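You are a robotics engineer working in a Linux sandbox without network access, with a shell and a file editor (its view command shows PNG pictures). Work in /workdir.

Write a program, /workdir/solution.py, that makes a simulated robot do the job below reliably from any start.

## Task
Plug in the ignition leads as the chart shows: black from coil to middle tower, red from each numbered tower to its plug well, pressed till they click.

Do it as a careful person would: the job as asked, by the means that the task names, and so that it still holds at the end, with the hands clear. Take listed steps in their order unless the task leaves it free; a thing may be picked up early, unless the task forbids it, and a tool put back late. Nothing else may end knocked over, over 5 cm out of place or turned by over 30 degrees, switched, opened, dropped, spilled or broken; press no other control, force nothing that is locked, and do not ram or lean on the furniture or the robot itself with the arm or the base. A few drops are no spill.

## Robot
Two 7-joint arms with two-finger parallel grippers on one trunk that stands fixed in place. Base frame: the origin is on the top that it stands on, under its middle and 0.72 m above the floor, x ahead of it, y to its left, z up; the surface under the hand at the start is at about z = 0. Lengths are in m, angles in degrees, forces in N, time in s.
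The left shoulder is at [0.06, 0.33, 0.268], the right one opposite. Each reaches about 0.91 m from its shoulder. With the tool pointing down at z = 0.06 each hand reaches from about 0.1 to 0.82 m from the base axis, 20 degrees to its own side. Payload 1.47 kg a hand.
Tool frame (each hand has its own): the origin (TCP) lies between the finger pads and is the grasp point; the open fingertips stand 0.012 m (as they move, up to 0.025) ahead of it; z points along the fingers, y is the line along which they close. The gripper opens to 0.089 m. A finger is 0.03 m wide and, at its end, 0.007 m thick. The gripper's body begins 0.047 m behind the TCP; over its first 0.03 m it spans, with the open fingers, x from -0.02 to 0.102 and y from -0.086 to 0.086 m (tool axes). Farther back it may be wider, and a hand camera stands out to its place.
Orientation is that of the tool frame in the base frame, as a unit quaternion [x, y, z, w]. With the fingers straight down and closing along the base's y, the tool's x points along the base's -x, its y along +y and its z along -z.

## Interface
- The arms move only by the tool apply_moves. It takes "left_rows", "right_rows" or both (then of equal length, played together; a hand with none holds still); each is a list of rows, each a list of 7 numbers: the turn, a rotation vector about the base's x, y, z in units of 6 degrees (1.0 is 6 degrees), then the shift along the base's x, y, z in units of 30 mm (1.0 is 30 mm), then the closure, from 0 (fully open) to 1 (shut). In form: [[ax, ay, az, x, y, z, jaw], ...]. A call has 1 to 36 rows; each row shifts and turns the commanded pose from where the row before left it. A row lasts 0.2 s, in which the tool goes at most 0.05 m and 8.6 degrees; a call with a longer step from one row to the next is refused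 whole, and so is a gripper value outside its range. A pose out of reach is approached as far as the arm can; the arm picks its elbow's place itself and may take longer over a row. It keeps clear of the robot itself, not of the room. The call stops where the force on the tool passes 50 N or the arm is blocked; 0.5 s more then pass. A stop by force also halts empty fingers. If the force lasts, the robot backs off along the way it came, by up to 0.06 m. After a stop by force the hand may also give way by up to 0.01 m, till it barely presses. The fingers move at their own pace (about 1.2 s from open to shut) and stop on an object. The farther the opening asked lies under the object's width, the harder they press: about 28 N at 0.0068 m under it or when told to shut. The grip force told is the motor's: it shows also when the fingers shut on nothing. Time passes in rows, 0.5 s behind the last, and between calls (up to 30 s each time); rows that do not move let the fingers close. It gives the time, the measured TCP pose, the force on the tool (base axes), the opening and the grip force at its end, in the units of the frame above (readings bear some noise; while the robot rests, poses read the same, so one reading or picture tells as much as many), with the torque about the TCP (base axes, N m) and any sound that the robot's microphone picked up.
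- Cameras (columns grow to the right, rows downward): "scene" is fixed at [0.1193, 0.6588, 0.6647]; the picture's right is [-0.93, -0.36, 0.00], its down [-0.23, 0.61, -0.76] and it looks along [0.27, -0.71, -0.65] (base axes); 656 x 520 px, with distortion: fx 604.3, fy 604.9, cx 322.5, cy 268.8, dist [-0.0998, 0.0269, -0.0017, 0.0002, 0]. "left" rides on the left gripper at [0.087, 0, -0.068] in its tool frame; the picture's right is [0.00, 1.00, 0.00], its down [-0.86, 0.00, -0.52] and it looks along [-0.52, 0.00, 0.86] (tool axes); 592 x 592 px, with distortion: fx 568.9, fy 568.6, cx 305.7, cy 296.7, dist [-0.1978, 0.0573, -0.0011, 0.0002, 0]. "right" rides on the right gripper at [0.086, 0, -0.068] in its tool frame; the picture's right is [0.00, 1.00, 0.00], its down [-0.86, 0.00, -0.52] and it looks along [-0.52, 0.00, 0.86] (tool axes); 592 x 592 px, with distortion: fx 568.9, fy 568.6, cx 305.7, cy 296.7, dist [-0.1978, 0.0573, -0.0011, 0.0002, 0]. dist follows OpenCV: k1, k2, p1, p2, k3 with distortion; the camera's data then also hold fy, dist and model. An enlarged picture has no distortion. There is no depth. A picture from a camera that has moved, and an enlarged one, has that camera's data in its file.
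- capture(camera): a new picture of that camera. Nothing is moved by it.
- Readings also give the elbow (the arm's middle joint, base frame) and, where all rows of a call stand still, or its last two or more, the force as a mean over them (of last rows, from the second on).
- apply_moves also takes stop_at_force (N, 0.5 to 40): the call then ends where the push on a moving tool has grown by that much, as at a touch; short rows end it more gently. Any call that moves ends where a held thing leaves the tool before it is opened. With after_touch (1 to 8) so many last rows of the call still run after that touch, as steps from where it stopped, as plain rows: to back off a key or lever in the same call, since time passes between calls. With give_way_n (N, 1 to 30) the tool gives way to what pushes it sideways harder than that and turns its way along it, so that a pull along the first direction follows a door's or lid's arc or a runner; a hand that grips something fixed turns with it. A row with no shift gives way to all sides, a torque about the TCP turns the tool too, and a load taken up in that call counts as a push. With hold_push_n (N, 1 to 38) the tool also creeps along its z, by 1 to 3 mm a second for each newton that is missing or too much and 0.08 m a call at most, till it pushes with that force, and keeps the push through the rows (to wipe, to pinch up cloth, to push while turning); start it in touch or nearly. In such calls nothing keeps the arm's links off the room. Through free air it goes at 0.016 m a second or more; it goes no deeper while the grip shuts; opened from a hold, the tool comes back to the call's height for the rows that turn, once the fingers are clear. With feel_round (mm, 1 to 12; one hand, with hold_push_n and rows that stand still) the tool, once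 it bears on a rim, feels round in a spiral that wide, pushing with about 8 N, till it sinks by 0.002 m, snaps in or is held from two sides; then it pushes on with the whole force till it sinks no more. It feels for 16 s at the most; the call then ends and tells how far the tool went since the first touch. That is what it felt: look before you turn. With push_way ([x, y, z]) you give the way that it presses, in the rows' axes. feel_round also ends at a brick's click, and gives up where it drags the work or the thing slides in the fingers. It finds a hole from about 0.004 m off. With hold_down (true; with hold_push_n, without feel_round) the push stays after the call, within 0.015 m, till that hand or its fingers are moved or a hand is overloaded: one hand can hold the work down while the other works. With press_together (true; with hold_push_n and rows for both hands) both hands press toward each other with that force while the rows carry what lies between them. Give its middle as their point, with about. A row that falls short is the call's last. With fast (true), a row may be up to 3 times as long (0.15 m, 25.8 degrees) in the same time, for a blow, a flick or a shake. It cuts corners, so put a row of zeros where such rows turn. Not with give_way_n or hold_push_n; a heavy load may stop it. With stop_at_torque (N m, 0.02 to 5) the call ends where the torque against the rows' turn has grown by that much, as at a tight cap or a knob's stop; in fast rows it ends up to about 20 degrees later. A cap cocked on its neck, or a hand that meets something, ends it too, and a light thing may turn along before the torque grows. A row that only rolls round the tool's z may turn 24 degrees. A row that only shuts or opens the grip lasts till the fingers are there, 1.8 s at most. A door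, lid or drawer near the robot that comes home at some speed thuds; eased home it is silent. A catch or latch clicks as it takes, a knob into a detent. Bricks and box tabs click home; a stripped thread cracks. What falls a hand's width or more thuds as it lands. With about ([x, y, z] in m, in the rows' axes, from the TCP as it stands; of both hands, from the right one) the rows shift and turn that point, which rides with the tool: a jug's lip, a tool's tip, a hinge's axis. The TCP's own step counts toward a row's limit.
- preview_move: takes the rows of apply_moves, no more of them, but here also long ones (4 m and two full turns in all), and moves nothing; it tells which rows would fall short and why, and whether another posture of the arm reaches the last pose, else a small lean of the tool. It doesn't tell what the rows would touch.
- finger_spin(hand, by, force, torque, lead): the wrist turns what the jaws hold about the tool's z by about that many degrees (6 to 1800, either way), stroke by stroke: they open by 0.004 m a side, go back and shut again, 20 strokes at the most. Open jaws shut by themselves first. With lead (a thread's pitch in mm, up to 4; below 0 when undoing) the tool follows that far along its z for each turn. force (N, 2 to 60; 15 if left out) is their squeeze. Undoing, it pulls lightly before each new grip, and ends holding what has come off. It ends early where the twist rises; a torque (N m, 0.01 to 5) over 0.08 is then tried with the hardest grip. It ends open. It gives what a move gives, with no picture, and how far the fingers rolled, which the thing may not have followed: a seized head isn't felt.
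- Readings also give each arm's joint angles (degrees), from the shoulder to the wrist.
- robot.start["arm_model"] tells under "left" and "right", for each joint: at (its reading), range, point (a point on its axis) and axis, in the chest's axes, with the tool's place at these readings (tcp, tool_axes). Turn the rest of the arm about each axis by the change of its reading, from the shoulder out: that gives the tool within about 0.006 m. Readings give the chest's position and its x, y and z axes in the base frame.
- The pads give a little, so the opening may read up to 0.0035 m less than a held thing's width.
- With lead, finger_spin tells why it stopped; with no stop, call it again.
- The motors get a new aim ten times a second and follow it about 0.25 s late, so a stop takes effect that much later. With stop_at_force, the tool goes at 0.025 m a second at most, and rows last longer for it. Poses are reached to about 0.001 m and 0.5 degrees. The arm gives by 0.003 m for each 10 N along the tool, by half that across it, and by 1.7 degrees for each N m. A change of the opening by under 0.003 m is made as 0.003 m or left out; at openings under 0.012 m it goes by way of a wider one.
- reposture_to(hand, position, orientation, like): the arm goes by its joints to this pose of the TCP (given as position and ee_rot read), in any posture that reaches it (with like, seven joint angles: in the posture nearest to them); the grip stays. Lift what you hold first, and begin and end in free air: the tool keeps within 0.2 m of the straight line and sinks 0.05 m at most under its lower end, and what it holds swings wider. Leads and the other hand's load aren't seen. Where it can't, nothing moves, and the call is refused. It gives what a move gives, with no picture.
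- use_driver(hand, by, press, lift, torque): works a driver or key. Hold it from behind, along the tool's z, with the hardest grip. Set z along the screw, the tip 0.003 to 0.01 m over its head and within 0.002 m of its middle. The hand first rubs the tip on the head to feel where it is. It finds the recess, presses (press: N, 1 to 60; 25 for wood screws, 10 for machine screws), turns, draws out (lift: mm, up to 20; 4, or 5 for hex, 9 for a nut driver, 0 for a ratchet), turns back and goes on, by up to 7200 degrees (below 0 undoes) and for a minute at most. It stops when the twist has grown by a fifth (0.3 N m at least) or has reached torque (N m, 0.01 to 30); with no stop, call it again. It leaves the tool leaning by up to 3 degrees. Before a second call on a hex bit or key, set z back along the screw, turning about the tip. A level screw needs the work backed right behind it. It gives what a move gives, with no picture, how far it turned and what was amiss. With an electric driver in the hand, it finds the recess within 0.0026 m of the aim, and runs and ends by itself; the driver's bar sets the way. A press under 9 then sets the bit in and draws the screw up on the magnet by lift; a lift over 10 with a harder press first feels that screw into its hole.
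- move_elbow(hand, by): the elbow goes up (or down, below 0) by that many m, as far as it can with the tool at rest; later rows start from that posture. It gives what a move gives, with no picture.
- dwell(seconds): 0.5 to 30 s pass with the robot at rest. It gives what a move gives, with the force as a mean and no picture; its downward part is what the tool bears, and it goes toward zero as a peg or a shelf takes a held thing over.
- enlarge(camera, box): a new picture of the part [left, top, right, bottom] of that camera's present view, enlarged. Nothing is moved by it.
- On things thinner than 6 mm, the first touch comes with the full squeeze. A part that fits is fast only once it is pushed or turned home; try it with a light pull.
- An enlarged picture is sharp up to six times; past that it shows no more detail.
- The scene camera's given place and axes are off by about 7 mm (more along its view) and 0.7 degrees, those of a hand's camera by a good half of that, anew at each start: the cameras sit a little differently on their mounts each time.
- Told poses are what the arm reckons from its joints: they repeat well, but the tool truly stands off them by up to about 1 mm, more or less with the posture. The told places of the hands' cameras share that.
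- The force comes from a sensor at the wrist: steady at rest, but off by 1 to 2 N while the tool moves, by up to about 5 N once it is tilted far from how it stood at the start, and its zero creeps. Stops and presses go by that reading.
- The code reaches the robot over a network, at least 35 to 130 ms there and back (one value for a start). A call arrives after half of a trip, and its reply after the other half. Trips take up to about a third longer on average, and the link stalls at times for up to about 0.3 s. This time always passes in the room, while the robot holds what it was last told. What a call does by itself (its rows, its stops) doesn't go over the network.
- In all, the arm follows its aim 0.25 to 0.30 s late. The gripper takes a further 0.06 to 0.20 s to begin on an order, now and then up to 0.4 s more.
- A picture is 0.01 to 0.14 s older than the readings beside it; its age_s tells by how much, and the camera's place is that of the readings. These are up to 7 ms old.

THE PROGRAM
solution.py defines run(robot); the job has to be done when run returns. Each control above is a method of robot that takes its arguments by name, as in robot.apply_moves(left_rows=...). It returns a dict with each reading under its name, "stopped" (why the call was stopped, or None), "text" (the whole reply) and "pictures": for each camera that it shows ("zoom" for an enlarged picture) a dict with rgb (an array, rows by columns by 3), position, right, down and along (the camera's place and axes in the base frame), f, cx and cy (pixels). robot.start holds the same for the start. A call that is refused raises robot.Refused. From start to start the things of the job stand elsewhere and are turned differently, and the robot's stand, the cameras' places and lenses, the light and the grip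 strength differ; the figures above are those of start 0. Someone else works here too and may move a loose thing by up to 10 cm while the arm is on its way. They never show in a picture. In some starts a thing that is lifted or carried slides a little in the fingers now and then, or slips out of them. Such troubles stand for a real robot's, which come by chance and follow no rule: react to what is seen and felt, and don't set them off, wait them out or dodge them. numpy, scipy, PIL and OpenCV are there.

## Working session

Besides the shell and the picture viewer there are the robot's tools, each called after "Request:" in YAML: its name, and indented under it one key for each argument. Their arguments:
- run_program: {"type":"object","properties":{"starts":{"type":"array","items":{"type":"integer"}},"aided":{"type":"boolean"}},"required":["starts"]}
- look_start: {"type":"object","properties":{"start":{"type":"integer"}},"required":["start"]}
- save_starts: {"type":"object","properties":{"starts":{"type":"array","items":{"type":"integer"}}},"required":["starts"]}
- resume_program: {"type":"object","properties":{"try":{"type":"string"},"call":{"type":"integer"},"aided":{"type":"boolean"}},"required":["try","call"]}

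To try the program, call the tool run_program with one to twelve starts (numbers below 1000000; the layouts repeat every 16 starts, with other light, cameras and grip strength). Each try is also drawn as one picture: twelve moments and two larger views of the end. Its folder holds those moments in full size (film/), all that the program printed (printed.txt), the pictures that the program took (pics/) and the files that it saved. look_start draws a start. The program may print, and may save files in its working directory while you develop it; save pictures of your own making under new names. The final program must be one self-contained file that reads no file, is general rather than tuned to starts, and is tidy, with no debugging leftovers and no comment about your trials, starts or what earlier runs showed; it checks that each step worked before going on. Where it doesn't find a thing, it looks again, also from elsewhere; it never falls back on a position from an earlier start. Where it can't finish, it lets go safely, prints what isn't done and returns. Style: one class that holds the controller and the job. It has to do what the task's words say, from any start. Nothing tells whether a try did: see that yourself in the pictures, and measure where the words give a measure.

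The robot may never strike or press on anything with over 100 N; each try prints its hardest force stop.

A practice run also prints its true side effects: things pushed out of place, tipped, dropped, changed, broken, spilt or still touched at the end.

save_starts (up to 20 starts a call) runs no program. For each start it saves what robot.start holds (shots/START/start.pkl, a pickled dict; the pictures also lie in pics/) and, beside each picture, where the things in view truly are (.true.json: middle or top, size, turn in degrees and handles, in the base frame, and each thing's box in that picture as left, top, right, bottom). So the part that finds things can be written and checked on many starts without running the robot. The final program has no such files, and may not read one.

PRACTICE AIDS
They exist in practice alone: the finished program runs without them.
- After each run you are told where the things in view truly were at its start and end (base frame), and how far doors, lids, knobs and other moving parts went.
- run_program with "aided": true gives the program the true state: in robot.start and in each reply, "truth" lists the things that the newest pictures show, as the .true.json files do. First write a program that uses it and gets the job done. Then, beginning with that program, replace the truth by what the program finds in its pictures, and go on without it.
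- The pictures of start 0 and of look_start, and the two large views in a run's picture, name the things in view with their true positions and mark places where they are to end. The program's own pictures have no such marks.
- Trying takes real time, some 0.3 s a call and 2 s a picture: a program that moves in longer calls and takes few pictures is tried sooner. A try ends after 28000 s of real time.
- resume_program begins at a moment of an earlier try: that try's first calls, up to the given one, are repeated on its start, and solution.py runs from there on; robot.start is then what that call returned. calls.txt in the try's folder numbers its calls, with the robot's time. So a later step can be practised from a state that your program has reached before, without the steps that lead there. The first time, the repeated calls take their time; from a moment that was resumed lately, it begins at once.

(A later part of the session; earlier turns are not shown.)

View /workdir/runs/011_start0/film.png

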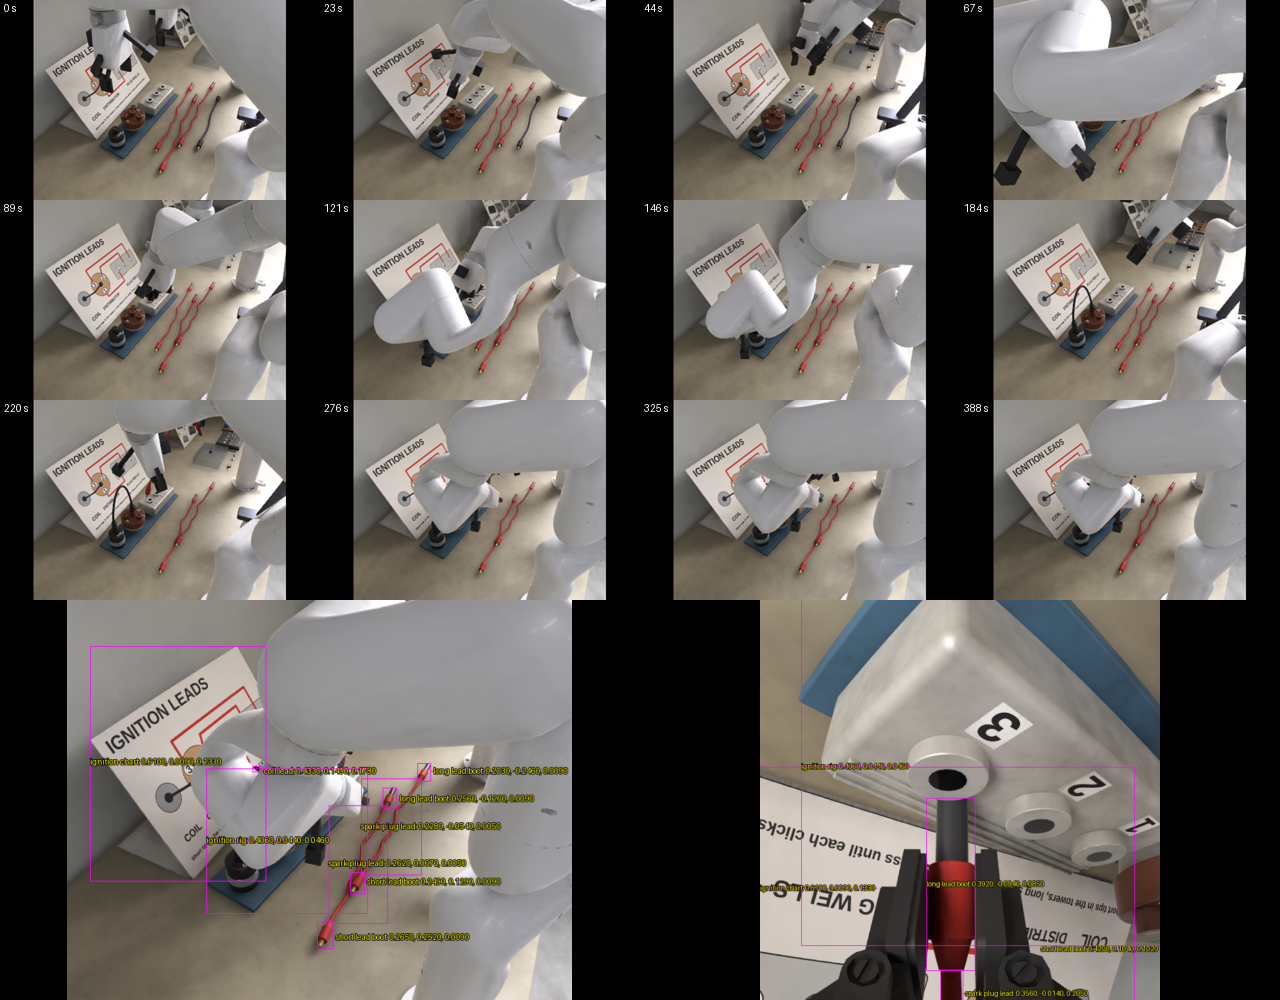

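```bash
cd /workdir && cat > tr.sh <<'E'
#!/bin/bash
# tr.sh run from to : full trace ; tr.sh run : events only
f=$(ls -d /workdir/runs/*$1 | tail -1)/log.txt
if [ -z "$2" ]; then grep -v '^ *[0-9]* *[0-9]*   \. ' $f | cut -c1-${W:-220}; else awk -v a=$2 -v b=$3 '$1>=a && $1<=b' $f | tr -s ' ' | cut -c1-${W:-170}; fi
E
chmod +x tr.sh; ./tr.sh 011_start0 60 79 | grep ' \. '; echo; ./tr.sh 011_start0 89 100 | grep ' \. '; echo;  ./tr.sh 011_start0 148 174 | grep ' \. '
```

```text
 60 107 . repos left [366.9 269.4 194.7] F [ 0.8 -1.7 -0.2] w 16.6/18.1 [-14 -24 -3 153 46 70 54] ['carry']
 61 108 . apply right [424.8 101.5 143. ] F [-0.4 -0.6 -0.2] w 16.6/18.1 [-63 -32 106 129 106 40 78] ['plug']
 64 110 . apply right [426.9 101.4 144. ] F [-0.5 -0.8 -0.4] w 16.6/18.1 [-63 -32 106 129 106 40 77] ['aim']
 65 112 . apply right [426.3 101.7 131.7] F [-1. -0.7 0.3] w 16.6/18.1 [-65 -34 108 129 110 41 74] ['press_home']
 66 121 . apply right [426.4 101.9 125.4] F [-1.2 -0.3 0.6] w 16.6/17.0 [-66 -35 109 129 113 42 72] ['press_home']
 67 123 . apply right [426.4 101.8 125.4] F [-2.5 -1.6 4. ] w 16.6/17.0 [-66 -35 109 129 113 43 72] ['press_home']
 68 124 . apply right [426.5 101.8 125.3] F [-4. -2.8 8.4] w 16.6/17.0 [-66 -35 109 129 113 43 72] ['press_home']
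 69 125 . apply right [426.4 101.7 125.1] F [-3.5 -2.7 10.7] w 16.6/17.0 [-66 -35 109 130 114 43 71] ['press_home']
 70 126 . apply right [426.1 101.4 124.8] F [-3.1 -3.1 13.7] w 16.6/17.0 [-66 -35 109 130 115 43 71] ['press_home']
 71 128 . apply right [426.1 101.5 124.3] F [-3.4 -2.3 15.3] w 16.6/17.0 [-66 -35 109 130 115 43 70] ['press_home']
 72 129 . apply right [425.7 101.6 123.6] F [-3.4 -2.1 17.8] w 16.6/17.0 [-66 -35 109 130 116 43 70] ['press_home']
 73 130 . apply right [425.4 101.8 122.6] F [-3.8 -2.7 19.9] w 16.6/17.0 [-66 -35 109 130 116 43 69] ['press_home']
 74 132 . apply right [424.4 101.8 118.1] F [-2. -0.8 16.1] w 16.6/16.6 [-66 -36 110 130 117 44 69] ['press_home']
 75 133 . apply right [424.3 101.9 118.3] F [2.4 2.6 5.9] w 16.6/16.6 [-66 -36 110 130 116 43 70] ['press_home']
 76 134 . apply right [424.2 102. 118.4] F [2.9 1.9 4.5] w 16.6/16.6 [-66 -36 110 130 116 43 70] ['press_home']
 77 136 . apply right [424.2 102. 118.5] F [2.4 1.9 1.3] w 16.6/16.6 [-66 -36 110 130 116 43 70] ['press_home']
 78 137 . apply right [424.2 102. 118.4] F [-0.1 -1.2 -0.5] w 16.6/22.6 [-66 -36 110 130 116 43 70] ['let_go']
 79 139 . apply right [407.8 57.8 133.9] F [-0.5 -1. -0.5] w 16.6/22.6 [-56 -27 99 138 111 40 67] ['let_go']

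 89 152 . apply left [442.2 233.2 145.9] F [ 0. 0.5 -0.2] w 16.6/22.6 [-21 -11 16 151 70 52 52] ['aim']
 90 155 . apply left [442.5 233.3 132.1] F [-1.3 0.3 3.8] w 16.6/22.6 [-20 -8 16 151 72 50 50] ['press_home']
 91 156 . apply left [442.7 233.4 128.7] F [-2.4 -0.1 7.2] w 16.6/22.6 [-20 -7 16 151 72 50 49] ['press_home']
 92 157 . apply left [442.5 233.5 128.3] F [-2. 0. 9.6] w 16.6/22.6 [-20 -7 16 151 72 50 48] ['press_home']
 93 159 . apply left [442.4 233.6 127.5] F [-3.5 -0.2 13.8] w 16.6/22.6 [-20 -7 16 151 73 50 48] ['press_home']
 94 160 . apply left [442.3 233.6 127. ] F [-3.4 0.1 15.9] w 16.6/22.6 [-20 -7 16 151 73 50 48] ['press_home']
 95 161 . apply left [442.4 233.7 126.3] F [-4.4 -0.2 18.8] w 16.6/22.6 [-20 -7 15 151 73 50 47] ['press_home']
 96 162 . apply left [442.1 233.4 122.5] F [-0.2 -1.3 14.7] w 16.6/22.6 [-20 -6 16 151 74 49 46] ['press_home']
 97 164 . apply left [442.1 233.2 122.6] F [3.1 0.4 4.9] w 16.6/22.6 [-20 -7 16 152 74 49 47] ['press_home']
 98 165 . apply left [442.1 233.1 122.6] F [5.1 0.6 0.3] w 16.6/22.6 [-20 -7 16 152 74 49 47] ['press_home']
 99 167 . apply left [442.1 233.1 122.5] F [ 0. -0.2 0.2] w 22.6/22.6 [-20 -7 16 152 74 49 47] ['let_go']
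100 168 . apply left [423.3 275.8 139.8] F [-0.3 0.1 0.1] w 22.6/22.6 [-24 -12 10 153 65 56 48] ['let_go']

148 265 . apply left [351.1 111.5 192.3] F [-0.1 -0.3 -0.1] w 16.6/17.8 [ 46 -1 -31 130 -144 -46 -105] ['take']
149 266 . repos right [ 293.1 -117.4 286. ] F [ 0. -1.3 -0.2] w 16.6/17.8 [ 12 -48 12 151 34 68 130] ['carry']
150 268 . apply right [ 317.8 -120.6 207.8] F [-0.5 -1. -0.8] w 16.6/17.8 [ 29 -55 14 177 62 23 108] ['carry']
151 269 . apply right [ 317.9 -120.8 205.6] F [-0.5 -1.4 -0.8] w 16.6/17.8 [ 29 -54 14 177 63 22 108] ['carry']
152 272 . repos left [311.2 96. 165. ] F [ 0.1 0.1 -0.2] w 16.6/17.8 [ 40 -1 -37 152 -110 -47 -140] ['carry']
153 274 . repos right [ 341.4 -124. 129.7] F [-0.7 -0.6 -0.7] w 16.6/17.8 [ 0 -31 57 163 143 6 70] ['carry']
154 276 . apply right [ 376.5 -102.5 130. ] F [-0.8 -1. -0.3] w 16.6/17.8 [-15 -26 66 156 145 8 65] ['plug']
157 278 . apply right [ 376. -103.8 127.1] F [-0.4 -0.2 -0.8] w 16.6/17.8 [-20 -36 73 160 156 18 61] ['aim']
158 280 . apply right [ 375.9 -103.3 115.2] F [-0.6 -0.5 -0.7] w 16.6/17.0 [-23 -36 77 160 158 20 59] ['press_home']
159 285 . apply right [ 374.5 -104. 97.2] F [-0.4 -0.7 0. ] w 16.6/16.6 [-29 -39 85 162 167 26 56] ['press_home']
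160 288 . apply right [ 375. -103.7 96.2] F [-3.4 -2.6 12.6] w 16.6/16.6 [-29 -39 86 162 168 27 56] ['press_home']
161 289 . apply right [ 375.8 -103.3 94.4] F [-2.8 -2.4 23.1] w 16.6/16.6 [-30 -40 87 162 170 28 55] ['press_home']
162 291 . apply right [ 375.5 -103. 88. ] F [-0.3 -1.2 17.7] w 16.6/16.6 [-32 -40 89 162 171 29 54] ['press_home']
163 292 . apply right [ 375.5 -103.5 86.5] F [-0.2 -0.4 17.6] w 16.6/16.6 [-32 -40 89 162 172 30 54] ['press_home']
164 294 . apply right [ 375.5 -103.5 86.4] F [-1.6 -1.5 23.6] w 16.6/16.6 [-32 -40 89 162 172 30 54] ['press_home']
165 295 . apply right [ 375.4 -103.5 86.4] F [-3.2 -2.4 30.6] w 16.6/16.6 [-32 -40 90 162 172 30 54] ['press_home']
166 296 . apply right [ 375.3 -103.6 86.3] F [-1.9 -2.9 36. ] w 16.6/16.6 [-32 -40 90 162 172 30 54] ['press_home']
167 297 . apply right [ 375.3 -103.6 86.2] F [-3.5 -3.8 42.6] w 16.6/16.6 [-32 -40 90 163 173 30 54] ['press_home']
168 299 . apply right [ 375.3 -103.6 86.2] F [ 1.6 -1.4 31.5] w 16.6/16.6 [-32 -40 90 162 173 30 54] ['press_home']
169 301 . apply right [ 375.4 -103.5 86.4] F [ 3.8 1.5 18.6] w 16.6/16.6 [-32 -40 89 162 172 30 54] ['press_home']
170 302 . apply right [ 375.6 -103.5 86.5] F [3.9 2.9 7.1] w 16.6/16.6 [-32 -39 89 162 171 29 54] ['press_home']
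171 304 . apply right [ 375.5 -103.5 86.7] F [2. 2.5 0. ] w 16.6/16.6 [-32 -39 88 162 170 29 54] ['press_home']
172 305 . repos left [311.2 96. 164.7] F [ 0.6 -0.1 -0.2] w 16.6/16.6 [ 40 -1 -37 152 -110 -47 -140] ['carry']
173 308 . apply right [ 340.5 -127.1 125.2] F [-0.5 -0.4 -0.9] w 16.6/16.6 [ -4 -38 62 167 160 14 58] ['carry']
174 309 . apply right [ 376.5 -104.1 126.4] F [-0.8 -0.7 -0.7] w 16.6/16.6 [-18 -32 69 160 160 17 53] ['plug']
```

```bash
cd /workdir && ls && cat src/00_head.py src/10_motion.py
```

```text
M0.pkl
air0.pkl
air16.pkl
armconst.py
build.sh
d1.py
d2.py
d3.py
data
dev.py
devlib.py
e1.py
e2.py
e3.py
e4.py
e5.py
e6.py
e7.py
e8.py
f1.txt
f2.txt
fake.py
fall.sh
k1.py
k2.py
k3.py
kin.py
last.sh
m1.py
mont.py
off.py
pics
rep.py
runs
shots
solution.py
src
start0
survey0.pkl
t_air.py
t_boot.py
t_hand.py
t_lay.py
t_prof.py
t_rig.py
t_rig2.py
tr.sh
v
"""Plug in the ignition leads: black from the coil to the middle tower, red from each tower to its well.

One hand lifts a lead by a boot and holds it up, the other takes the boot that hangs free, and each
then presses its boot into its socket. The hands lean by 45 degrees against the boots, so that a
boot taken off the table can stand upright without a change of grip.

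A boot's place is the middle of its shoulder (the face that seats on a socket), and its axis points
to its tip. The rig's frame has x from the coil to the wells and y toward the chart.
"""
from types import SimpleNamespace as Record

import cv2
import numpy as np
from scipy.optimize import least_squares
from scipy.spatial.transform import Rotation

HANDS = ("left", "right")
OTHER = {"left": "right", "right": "left"}
SIDE = {"left": 1, "right": -1}
UP = np.array([0.0, 0.0, 1.0])

# The hand, in its tool frame.
FULL_OPENING = 0.0888
CAMERA_PLACE = np.array([0.0865, 0.0, -0.0677])
CAMERA_LOOK = np.array([-0.517, 0.0, 0.856])
HAND_BALLS = np.array([  # x, y, z, radius; the fingers come first
    [0, 0.016, 0.004, 0.012], [0, -0.016, 0.004, 0.012],
    [0, 0.03, -0.025, 0.016], [0, -0.03, -0.025, 0.016],
    [0, 0.052, -0.047, 0.013], [0, -0.052, -0.047, 0.013],
    [0, 0.025, -0.07, 0.03], [0, -0.025, -0.07, 0.03],
    [0, 0.02, -0.105, 0.035], [0, -0.02, -0.105, 0.035],
    [-0.04, 0, -0.098, 0.024], [0.093, 0, -0.083, 0.021], [0.06, 0, -0.108, 0.012],
    [0, 0, -0.14, 0.05], [0, 0, -0.195, 0.052], [0, 0, -0.25, 0.06]])
FINGER_CORNERS = np.array([  # y counts from the pad
    [x, y, z] for x in (-0.015, 0.015)
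    for y, z in ((0, 0.025), (0.008, 0.025), (0.015, 0.011), (0.035, -0.022), (0, -0.022))])
GRIP = Record(place=np.array([0.0064, 0.0, 0.0348]), axis=np.array([1.0, 0.0, 1.0]) / np.sqrt(2))
GRIP_BACK = 0.0227  # from the shoulder to the middle of the grip
GRIP_SIDE = np.array([1.0, 0.0, -1.0]) / np.sqrt(2)  # from a held boot toward the hand

# The boots.
BODY_RADIUS = 0.0085
CONE_PROFILE = ((-0.0285, 0.0063), (-0.033, 0.005), (-0.039, 0.0035))
KINDS = {  # a lead that is held by one boot, tilted by showing_tilt, lets the other hang lower by its sag
    "black": Record(body="dark", tip="brass", tip_length=0.013, tip_radius=0.004,
                    lead_length=0.305, showing_tilt=45, sag=0.07),
    "short": Record(body="red", tip="brass", tip_length=0.013, tip_radius=0.004,
                    lead_length=0.395, showing_tilt=25, sag=0.17),
    "long": Record(body="red", tip="dark", tip_length=0.030, tip_radius=0.0058,
                   lead_length=0.395, showing_tilt=25, sag=0.17)}
CONTRAST = np.array([[0.25, 0.25, 0.25], [1, -1, 0], [0, 1.5, -1.5]], np.float32).T
LEAST_SCORE = 0.52

# The sockets' mouths in the rig's frame, the headings of the fingers that keep the hand clear of
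# the boots that are in before, and the heading along which an empty hand can watch.
SOCKETS = {
    "coil": Record(place=(-0.160, 0.0, 0.093), kind="black", headings=(30, 10, 60), watch=120),
    "middle tower": Record(place=(-0.062, 0.0, 0.091), kind="black", headings=(150, 170, 110), watch=60),
    "tower 1": Record(place=(-0.062, -0.030, 0.087), kind="short", headings=(60, 90, 40), watch=150),
    "tower 2": Record(place=(-0.036, 0.015, 0.087), kind="short", headings=(130, 120), watch=190),
    "tower 3": Record(place=(-0.088, 0.015, 0.087), kind="short", headings=(65,), watch=118),
    "well 1": Record(place=(0.055, 0.0, 0.0605), kind="long", headings=(100, 80), watch=35),
    "well 2": Record(place=(0.105, 0.0, 0.0605), kind="long", headings=(100, 75), watch=35),
    "well 3": Record(place=(0.155, 0.0, 0.0605), kind="long", headings=(130, 155, 90), watch=35)}
LEADS = ({"left": "coil", "right": "middle tower"}, {"left": "tower 3", "right": "well 3"},
         {"left": "tower 2", "right": "well 2"}, {"left": "tower 1", "right": "well 1"})
HOVER = 0.011
LOOSELY = (14.0, 3)
RIG_BASE = ((0, 0, 0), (0.2, 0.055, 0.012))

GRID_STEP = 0.003
TABLE_GRID = np.stack(np.meshgrid(np.arange(0, 0.75, GRID_STEP), np.arange(-0.54, 0.54, GRID_STEP), 0), -1)[:, :, 0]


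def unit(v):
    v = np.asarray(v, float)
    return v / np.maximum(np.linalg.norm(v, axis=-1, keepdims=True), 1e-12)


def turn(axis, degrees):
    return Rotation.from_rotvec(unit(axis) * degrees, degrees=True).as_matrix()


def turn_between(start, end):
    """The rotation vector, in degrees and base axes, that takes one orientation to another."""
    return Rotation.from_matrix(end @ np.swapaxes(start, -1, -2)).as_rotvec(degrees=True)


def pose_between(start, end, share):
    spin = Rotation.from_rotvec(share * turn_between(start[1], end[1]), degrees=True)
    return start[0] + share * (end[0] - start[0]), spin.as_matrix() @ start[1]


def frame_of(axis, side):
    across = unit(np.cross(side, axis))
    return np.column_stack([axis, across, np.cross(axis, across)])


def heading_of(v):
    return np.degrees(np.arctan2(v[1], v[0]))


def leaning(heading, lean):
    """Tool axes with the fingers swung up from straight down toward a heading, the camera behind."""
    return turn(UP, heading) @ turn((0, 1, 0), -lean) @ np.diag([-1.0, 1.0, -1.0])


def box_distance(points, middle, half):
    out = np.abs(points - middle) - half
    return np.linalg.norm(np.maximum(out, 0), axis=-1) + np.minimum(out.max(-1), 0)


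def rig_parts_distance(local):
    """How far points in the rig's frame are from the plug cover, the coil and the distributor."""
    gaps = [box_distance(local, (0.105, 0, 0), (0.083, 0.038, 0.06))]
    for x, radius, top in ((-0.16, 0.028, 0.075), (-0.16, 0.01, 0.092), (-0.062, 0.045, 0.086)):
        gaps.append(np.maximum(np.hypot(local[..., 0] - x, local[..., 1]) - radius, local[..., 2] - top))
    return np.min(gaps, 0)


def cable_balls(first, second, kind, radius):
    """Balls along the bow that a lead makes between its two boots."""
    share = np.linspace(0, 1, 30)[:, None]
    for reach in np.arange(0.02, 0.4, 0.01):
        points = ((1 - share) ** 2 * ((1 + 2 * share) * first.place - 3 * share * reach * first.axis)
                  + share ** 2 * ((3 - 2 * share) * second.place - 3 * (1 - share) * reach * second.axis))
        if np.linalg.norm(np.diff(points, axis=0), axis=1).sum() > KINDS[kind].lead_length:
            break
    return np.c_[points, np.full(len(points), radius)]


def ramp(x, low, high):
    return np.clip((x - low) / (high - low), 0, 1)


def read_pixels(image, pixels):
    """The image at any array of pixel positions; zero outside it."""
    count = pixels.size // 2
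    rows = np.resize(np.clip(pixels, -9, 9999).astype(np.float32), (count // 512 + 1, 512, 2))
    values = cv2.remap(image, rows, None, cv2.INTER_LINEAR).reshape(-1, *image.shape[2:])
    return values[:count].reshape(pixels.shape[:-1] + image.shape[2:])


class LeadFitter:
    """The controller and the job. A step that fails raises RuntimeError, and the job takes stock."""

    def __init__(self, robot):
        self.robot = robot
        self.reading = robot.start
        self.random = np.random.default_rng(0)
        self.arms = {hand: self.read_arm(hand) for hand in HANDS}
        self.jaw = {hand: 0.0 for hand in HANDS}
        self.held = {hand: None for hand in HANDS}
        self.mount = {hand: np.zeros(6) for hand in HANDS}
        self.table_colour = {}
        self.rig = None
        self.heading = {}
        self.plugged = set()
        self.hanging = np.zeros((0, 4))
        self.tried = []

    # ------------------------------------------------------------------ straight moves

    def pose(self, hand):
        return (np.array(self.reading[hand + "_position"]),
                Rotation.from_quat(self.reading[hand + "_ee_rot"]).as_matrix())

    def joints(self, hand):
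        return np.radians(self.reading[hand + "_joint angles"])

    def force(self, hand):
        return np.array(self.reading[hand + "_wrist_force"])

    def shift(self, hand, by, spin=(0, 0, 0), pace=0.03, **options):
        """Shift and turn the commanded pose, by at most `pace` metres a row."""
        by, spin = np.asarray(by, float), np.asarray(spin, float)
        count = int(np.clip(np.ceil(max(np.linalg.norm(by) / pace, np.linalg.norm(spin) / 7)), 1, 36))
        row = [*(spin / count / 6).tolist(), *(by / count / 0.03).tolist(), self.jaw[hand]]
        self.reading = self.robot.apply_moves(**{hand + "_rows": [row] * count}, **options)
        return not self.reading["stopped"]

    def go_straight(self, hand, place, axes, **options):
        """Move in a line; tells whether the hand got there."""
        now, now_axes = self.pose(hand)
        self.shift(hand, place - now, turn_between(now_axes, axes), **options)
        return self.is_at(hand, place, axes)

    def is_at(self, hand, place, axes, within=0.003):
        now, now_axes = self.pose(hand)
        return (np.linalg.norm(place - now) < within
                and np.linalg.norm(turn_between(now_axes, axes)) < 700 * within)

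    def set_opening(self, hand, opening):
        jaw = float(1 - opening / FULL_OPENING)
        if jaw != self.jaw[hand]:
            self.jaw[hand] = jaw
            self.shift(hand, (0, 0, 0))

    # ------------------------------------------------------------------ the arms and the room

    def read_arm(self, hand):
        start = self.robot.start
        model, chest = start["arm_model"][hand], np.array(start["chest axes"])
        points = np.array(model["point"] + [model["tcp"]]) @ chest + start["chest position"]
        axes = unit(np.array(model["axis"]) @ chest)
        low, high = np.radians(model["range"]).T
        return Record(zero=np.radians(model["at"]), low=low, high=high, points=points, axes=axes,
                      cross=np.array([np.cross(np.eye(3), axis) for axis in axes]),
                      tool=Rotation.from_matrix((np.array(model["tool_axes"]) @ chest).T).as_matrix())

    def forward(self, hand, postures):
        """For many postures: the TCP, the tool's axes, and each joint's point and axis."""
        arm = self.arms[hand]
        angles = (np.atleast_2d(postures) - arm.zero)[:, :, None, None]
        turns = np.eye(3) + np.sin(angles) * arm.cross + (1 - np.cos(angles)) * (arm.cross @ arm.cross)
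        frame = np.tile(np.eye(3), (len(angles), 1, 1))
        point = np.tile(arm.points[0], (len(angles), 1))
        points, axes = [], []
        for joint in range(7):
            points.append(point)
            axes.append(frame @ arm.axes[joint])
            frame = frame @ turns[:, joint]
            point = point + frame @ (arm.points[joint + 1] - arm.points[joint])
        return point, frame @ arm.tool, np.stack(points, 1), np.stack(axes, 1)

    def solve(self, hand, place, axes, seeds):
        """The postures that the seeds lead to at a pose, and how far each is from being singular."""
        arm, postures = self.arms[hand], seeds
        for _ in range(22):
            tcp, tool, points, joint_axes = self.forward(hand, postures)
            miss = np.hstack([place - tcp, 0.3 * np.radians(turn_between(tool, axes))])
            effect = np.concatenate([np.cross(joint_axes, tcp[:, None] - points), 0.3 * joint_axes], 2)
            normal = effect.transpose(0, 2, 1) @ effect
            step = (effect @ np.linalg.solve(normal + 1e-4 * np.eye(6), miss[..., None]))[..., 0]
            step /= np.maximum(1, np.abs(step).max(1, keepdims=True) / 0.6)
            postures = np.clip(postures + step, arm.low + 0.08, arm.high - 0.08)
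        there = np.linalg.norm(miss, axis=1) < 1e-3
        return postures[there], np.sqrt(np.abs(np.linalg.eigvalsh(normal[there])[:, 0]))

    def balls(self, hand, postures):
        """Balls that cover the hand, the forearm and the upper arm: their middles and radii."""
        tcp, tool, points, axes = self.forward(hand, postures)
        shoulder, elbow, wrist = points[:, 1], points[:, 3], points[:, 5]
        crook = wrist + axes[:, 4] * ((elbow - wrist) * axes[:, 4]).sum(1, keepdims=True)
        links = [wrist + share * (crook - wrist) for share in (0, 0.25, 0.5, 0.75)]
        links += [elbow, (elbow + shoulder) / 2]
        on_hand = tcp[:, None] + HAND_BALLS[:, :3] @ tool.transpose(0, 2, 1)
        return (np.concatenate([on_hand, np.stack(links, 1)], 1),
                np.r_[HAND_BALLS[:, 3], 0.075, 0.06, 0.06, 0.075, 0.09, 0.075])

    def room_distance(self, points):
        """How far points are from the table, the robot's mast, the rig, the chart and the wall."""
        gaps = [points[..., 2],
                box_distance(points, (-0.05, 0, 0), (0.11, 0.05, 0.13)),
                box_distance(points, (-0.1, 0, 0.5), (0.1, 0.03, 0.5))]
        if self.rig:
            local = (points - self.rig.place) @ self.rig.axes
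            gaps += [box_distance(local, *RIG_BASE), rig_parts_distance(local),
                     np.maximum(0.44 - np.abs(local[..., 0]), local[..., 2] - 0.08)]
            behind, height = local[..., 1] - 0.045, local[..., 2]
            gaps += [np.maximum(0.47 * height - 0.883 * behind, height - 0.27), 0.22 - behind]
        return np.min(gaps, 0)

    def clearance(self, hand, postures, things):
        """Each posture's least gap to the room, to the robot itself and to `things` (balls)."""
        middles, radii = self.balls(hand, postures)
        gaps = [self.room_distance(middles) - radii]
        for side in HANDS:
            offset = middles[:, :-4] - self.arms[side].points[0]
            offset[..., 2] = np.maximum(offset[..., 2], 0)
            gaps.append(np.linalg.norm(offset, axis=-1) - 0.064 - radii[:-4])
        gaps.append(np.linalg.norm(middles[:, -6:-2] - middles[:, 11:12], axis=-1) - 0.075)
        if len(things):
            square = ((middles ** 2).sum(-1)[..., None] - 2 * middles @ things[:, :3].T
                      + (things[:, :3] ** 2).sum(-1))
            gaps.append((np.sqrt(np.abs(square)) - things[:, 3]).min(-1) - radii)
        return np.hstack(gaps).min(1)

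    def other_arm(self, hand):
        middles, radii = self.balls(OTHER[hand], self.joints(OTHER[hand]))
        return np.c_[middles[0], radii + 0.005]

    # ------------------------------------------------------------------ planned moves

    @staticmethod
    def stop(place, axes, things=(), straight=True, play=0.0):
        """A pose on a route: what to keep off on the way there, whether to keep to the line, and by
        about how many degrees the tool may stand otherwise."""
        return Record(place=np.asarray(place, float), axes=axes, things=things, straight=straight, play=play)

    def postures_at(self, hand, stop, near):
        """Different postures that reach a stop clear of everything, and their discomfort."""
        arm = self.arms[hand]
        low = np.maximum(arm.low, np.radians([-90, -70, -120, 20, -175, -95, -175]))
        high = np.minimum(arm.high, np.radians([130, 70, 120, 175, 175, 130, 175]))
        seeds = np.vstack([near, self.random.uniform(low, high, (300, 7))])
        swings = Rotation.from_rotvec(self.random.normal(0, stop.play, (len(seeds), 3)), degrees=True)
        postures, ease = self.solve(hand, stop.place, swings.as_matrix() @ stop.axes, seeds)
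        if not len(postures):
            return postures, ease
        gap = self.clearance(hand, postures, stop.things)
        room = np.minimum(postures - arm.low, arm.high - postures)
        _, tool, points, _ = self.forward(hand, postures)
        elbow, swing = points[:, 3, 2], np.linalg.norm(turn_between(stop.axes, tool), axis=1)
        cost = (1.5 * ramp(room, 0.4, 0.08).sum(1) ** 2 + 2 * ramp(elbow, 0.52, 0.25)
                + ramp(ease, 0.08, 0.02) + 0.5 * ramp(gap, 0.03, 0) + (swing / 30) ** 2
                + ramp(np.abs(postures[:, [0, 2]]), 1.7, 3).sum(1) + ramp(postures[:, 3], 2.6, 3.1))
        chosen = []
        for index in np.argsort(cost):
            if gap[index] > 0 and (np.abs(postures[chosen] - postures[index]).max(1) > 0.15).all():
                chosen.append(index)
        return postures[chosen[:150]], cost[chosen[:150]]

    def leg_is_good(self, hand, start, end, stop):
        """Whether turning the joints evenly keeps the arm clear and, if asked, the tool on its line."""
        shares = np.linspace(0, 1, 4 + int(np.abs(end - start).max() / 0.1))[:, None]
        postures = start + shares * (end - start)
        if stop.straight:
            tcp, tool = self.forward(hand, postures)[:2]
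            off = np.linalg.norm(tcp - tcp[0] - shares * (tcp[-1] - tcp[0]), axis=1).max()
            turns = turn_between(tool[0], tool)
            if (off > 0.02 + 0.2 * np.linalg.norm(tcp[-1] - tcp[0])
                    or np.linalg.norm(turns - shares * turns[-1], axis=1).max() > 18):
                return False
        gap = self.clearance(hand, postures, stop.things)
        return gap.min() >= min(0.0, gap[0] - 0.003)

    def plan(self, hand, stops, ahead=()):
        """The easiest chain of postures through the stops that leaves a way on through the stops
        `ahead`, and its cost, or None."""
        count, stops = len(stops), [*stops, *ahead]
        layers, costs = [self.joints(hand)[None]], []
        weight = np.array([1, 1, 0.8, 0.8, 0.5, 0.6, 0.4])
        for stop in stops:
            postures, discomfort = self.postures_at(hand, stop, layers[-1])
            if not len(postures):
                return None
            travel = np.linalg.norm((layers[-1][:, None] - postures) * weight, axis=-1)
            costs.append((travel ** 2 if stop.straight else 0.5 * travel) + (0.3 if stop.play else 1) * discomfort)
            layers.append(postures)
        checked = set()
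        for _ in range(250):
            total, back = np.zeros(1), []
            for cost in costs:
                back.append((total[:, None] + cost).argmin(0))
                total = (total[:, None] + cost).min(0)
            if not np.isfinite(total.min()):
                return None
            chain = [total.argmin()]
            for best in reversed(back):
                chain.insert(0, best[chain[0]])
            for leg, (a, b) in enumerate(zip(chain, chain[1:])):
                if (leg, a, b) not in checked:
                    if not self.leg_is_good(hand, layers[leg][a], layers[leg + 1][b], stops[leg]):
                        costs[leg][a, b] = np.inf
                        costs[leg][:, b] += 0.05
                        break
                    checked.add((leg, a, b))
            else:
                return Record(postures=[layer[i] for layer, i in zip(layers, chain)][1:count + 1], cost=total.min())
        return None

    def go_by_joints(self, hand, posture):
        start = self.joints(hand)
        count = int(np.ceil(np.abs((posture - start) / [1, 1, 1.2, 1.2, 2, 1.5, 2.8]).max() + 1e-6))
        for share in np.arange(1, count + 1) / count:
            target = start + share * (posture - start)
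            (place,), (axes,) = self.forward(hand, target)[:2]
            try:
                self.reading = self.robot.reposture_to(
                    hand=hand, position=place.tolist(), like=np.degrees(target).tolist(),
                    orientation=Rotation.from_matrix(axes).as_quat().tolist())
            except self.robot.Refused:
                self.go_straight(hand, place, axes, pace=0.02)
            if not self.is_at(hand, place, axes, 0.015):
                raise RuntimeError(f"the {hand} arm did not get to its place")

    def stops_along(self, poses, things, play=0.0, count=1):
        """Stops along the lines from each pose to the next, at least `count` a line. The poses
        themselves are to be met exactly."""
        stops = []
        for start, end in zip(poses, poses[1:]):
            length = max(np.linalg.norm(end[0] - start[0]) / 0.18, np.linalg.norm(turn_between(start[1], end[1])) / 50)
            steps = max(count, int(length) + 1)
            stops += [self.stop(*pose_between(start, end, share), things, play=play * (share < 1))
                      for share in np.arange(1, steps + 1) / steps]
        return stops

    def plan_travel(self, hand, place, axes, then=()):
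        """Plan an empty hand's way to a pose, in a posture from which the stops `then` can follow."""
        things = self.things_near(hand)
        now, now_axes = self.pose(hand)
        if not all(len(self.postures_at(hand, stop, self.joints(hand))[0]) for stop in (self.stop(place, axes, things), *then[:1])):
            return None
        rise = self.stop([*now[:2], max(now[2] + 0.03, 0.27)], now_axes, things, False)
        above = self.stop([*place[:2], max(place[2] + 0.03, 0.27)], axes, things, False)
        aside = self.stop((0.33, 0.3 * SIDE[hand], 0.36), leaning(180, 0), things, False)
        for detour in ([], [above], [rise, above], [rise, aside, above], [aside]):
            route = self.plan(hand, [*detour, self.stop(place, axes, things, False)], then)
            if route:
                return route
        return None

    def travel(self, hand, place, axes, then=()):
        """Take an empty hand to a pose; tells whether there was a way."""
        route = self.plan_travel(hand, place, axes, then)
        for posture in route.postures if route else ():
            self.go_by_joints(hand, posture)
        return bool(route)

    def things_near(self, hand):
        """Balls that cover the other arm and the leads that are off the table."""
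        bows = [cable_balls(*[Record(place=self.socket(name), axis=-UP) for name in lead.values()],
                            SOCKETS[lead["left"]].kind, 0.008)
                for lead in LEADS if self.plugged.issuperset(lead.values())]
        return np.vstack([self.other_arm(hand), self.hanging, *bows])

    def park(self, hand):
        pose = np.array([0.3, 0.45 * SIDE[hand], 0.3]), leaning(-110 * SIDE[hand], 10)
        if not self.is_at(hand, *pose, 0.015) and not self.travel(hand, *pose):
            raise RuntimeError(f"the {hand} arm has no way aside")
```

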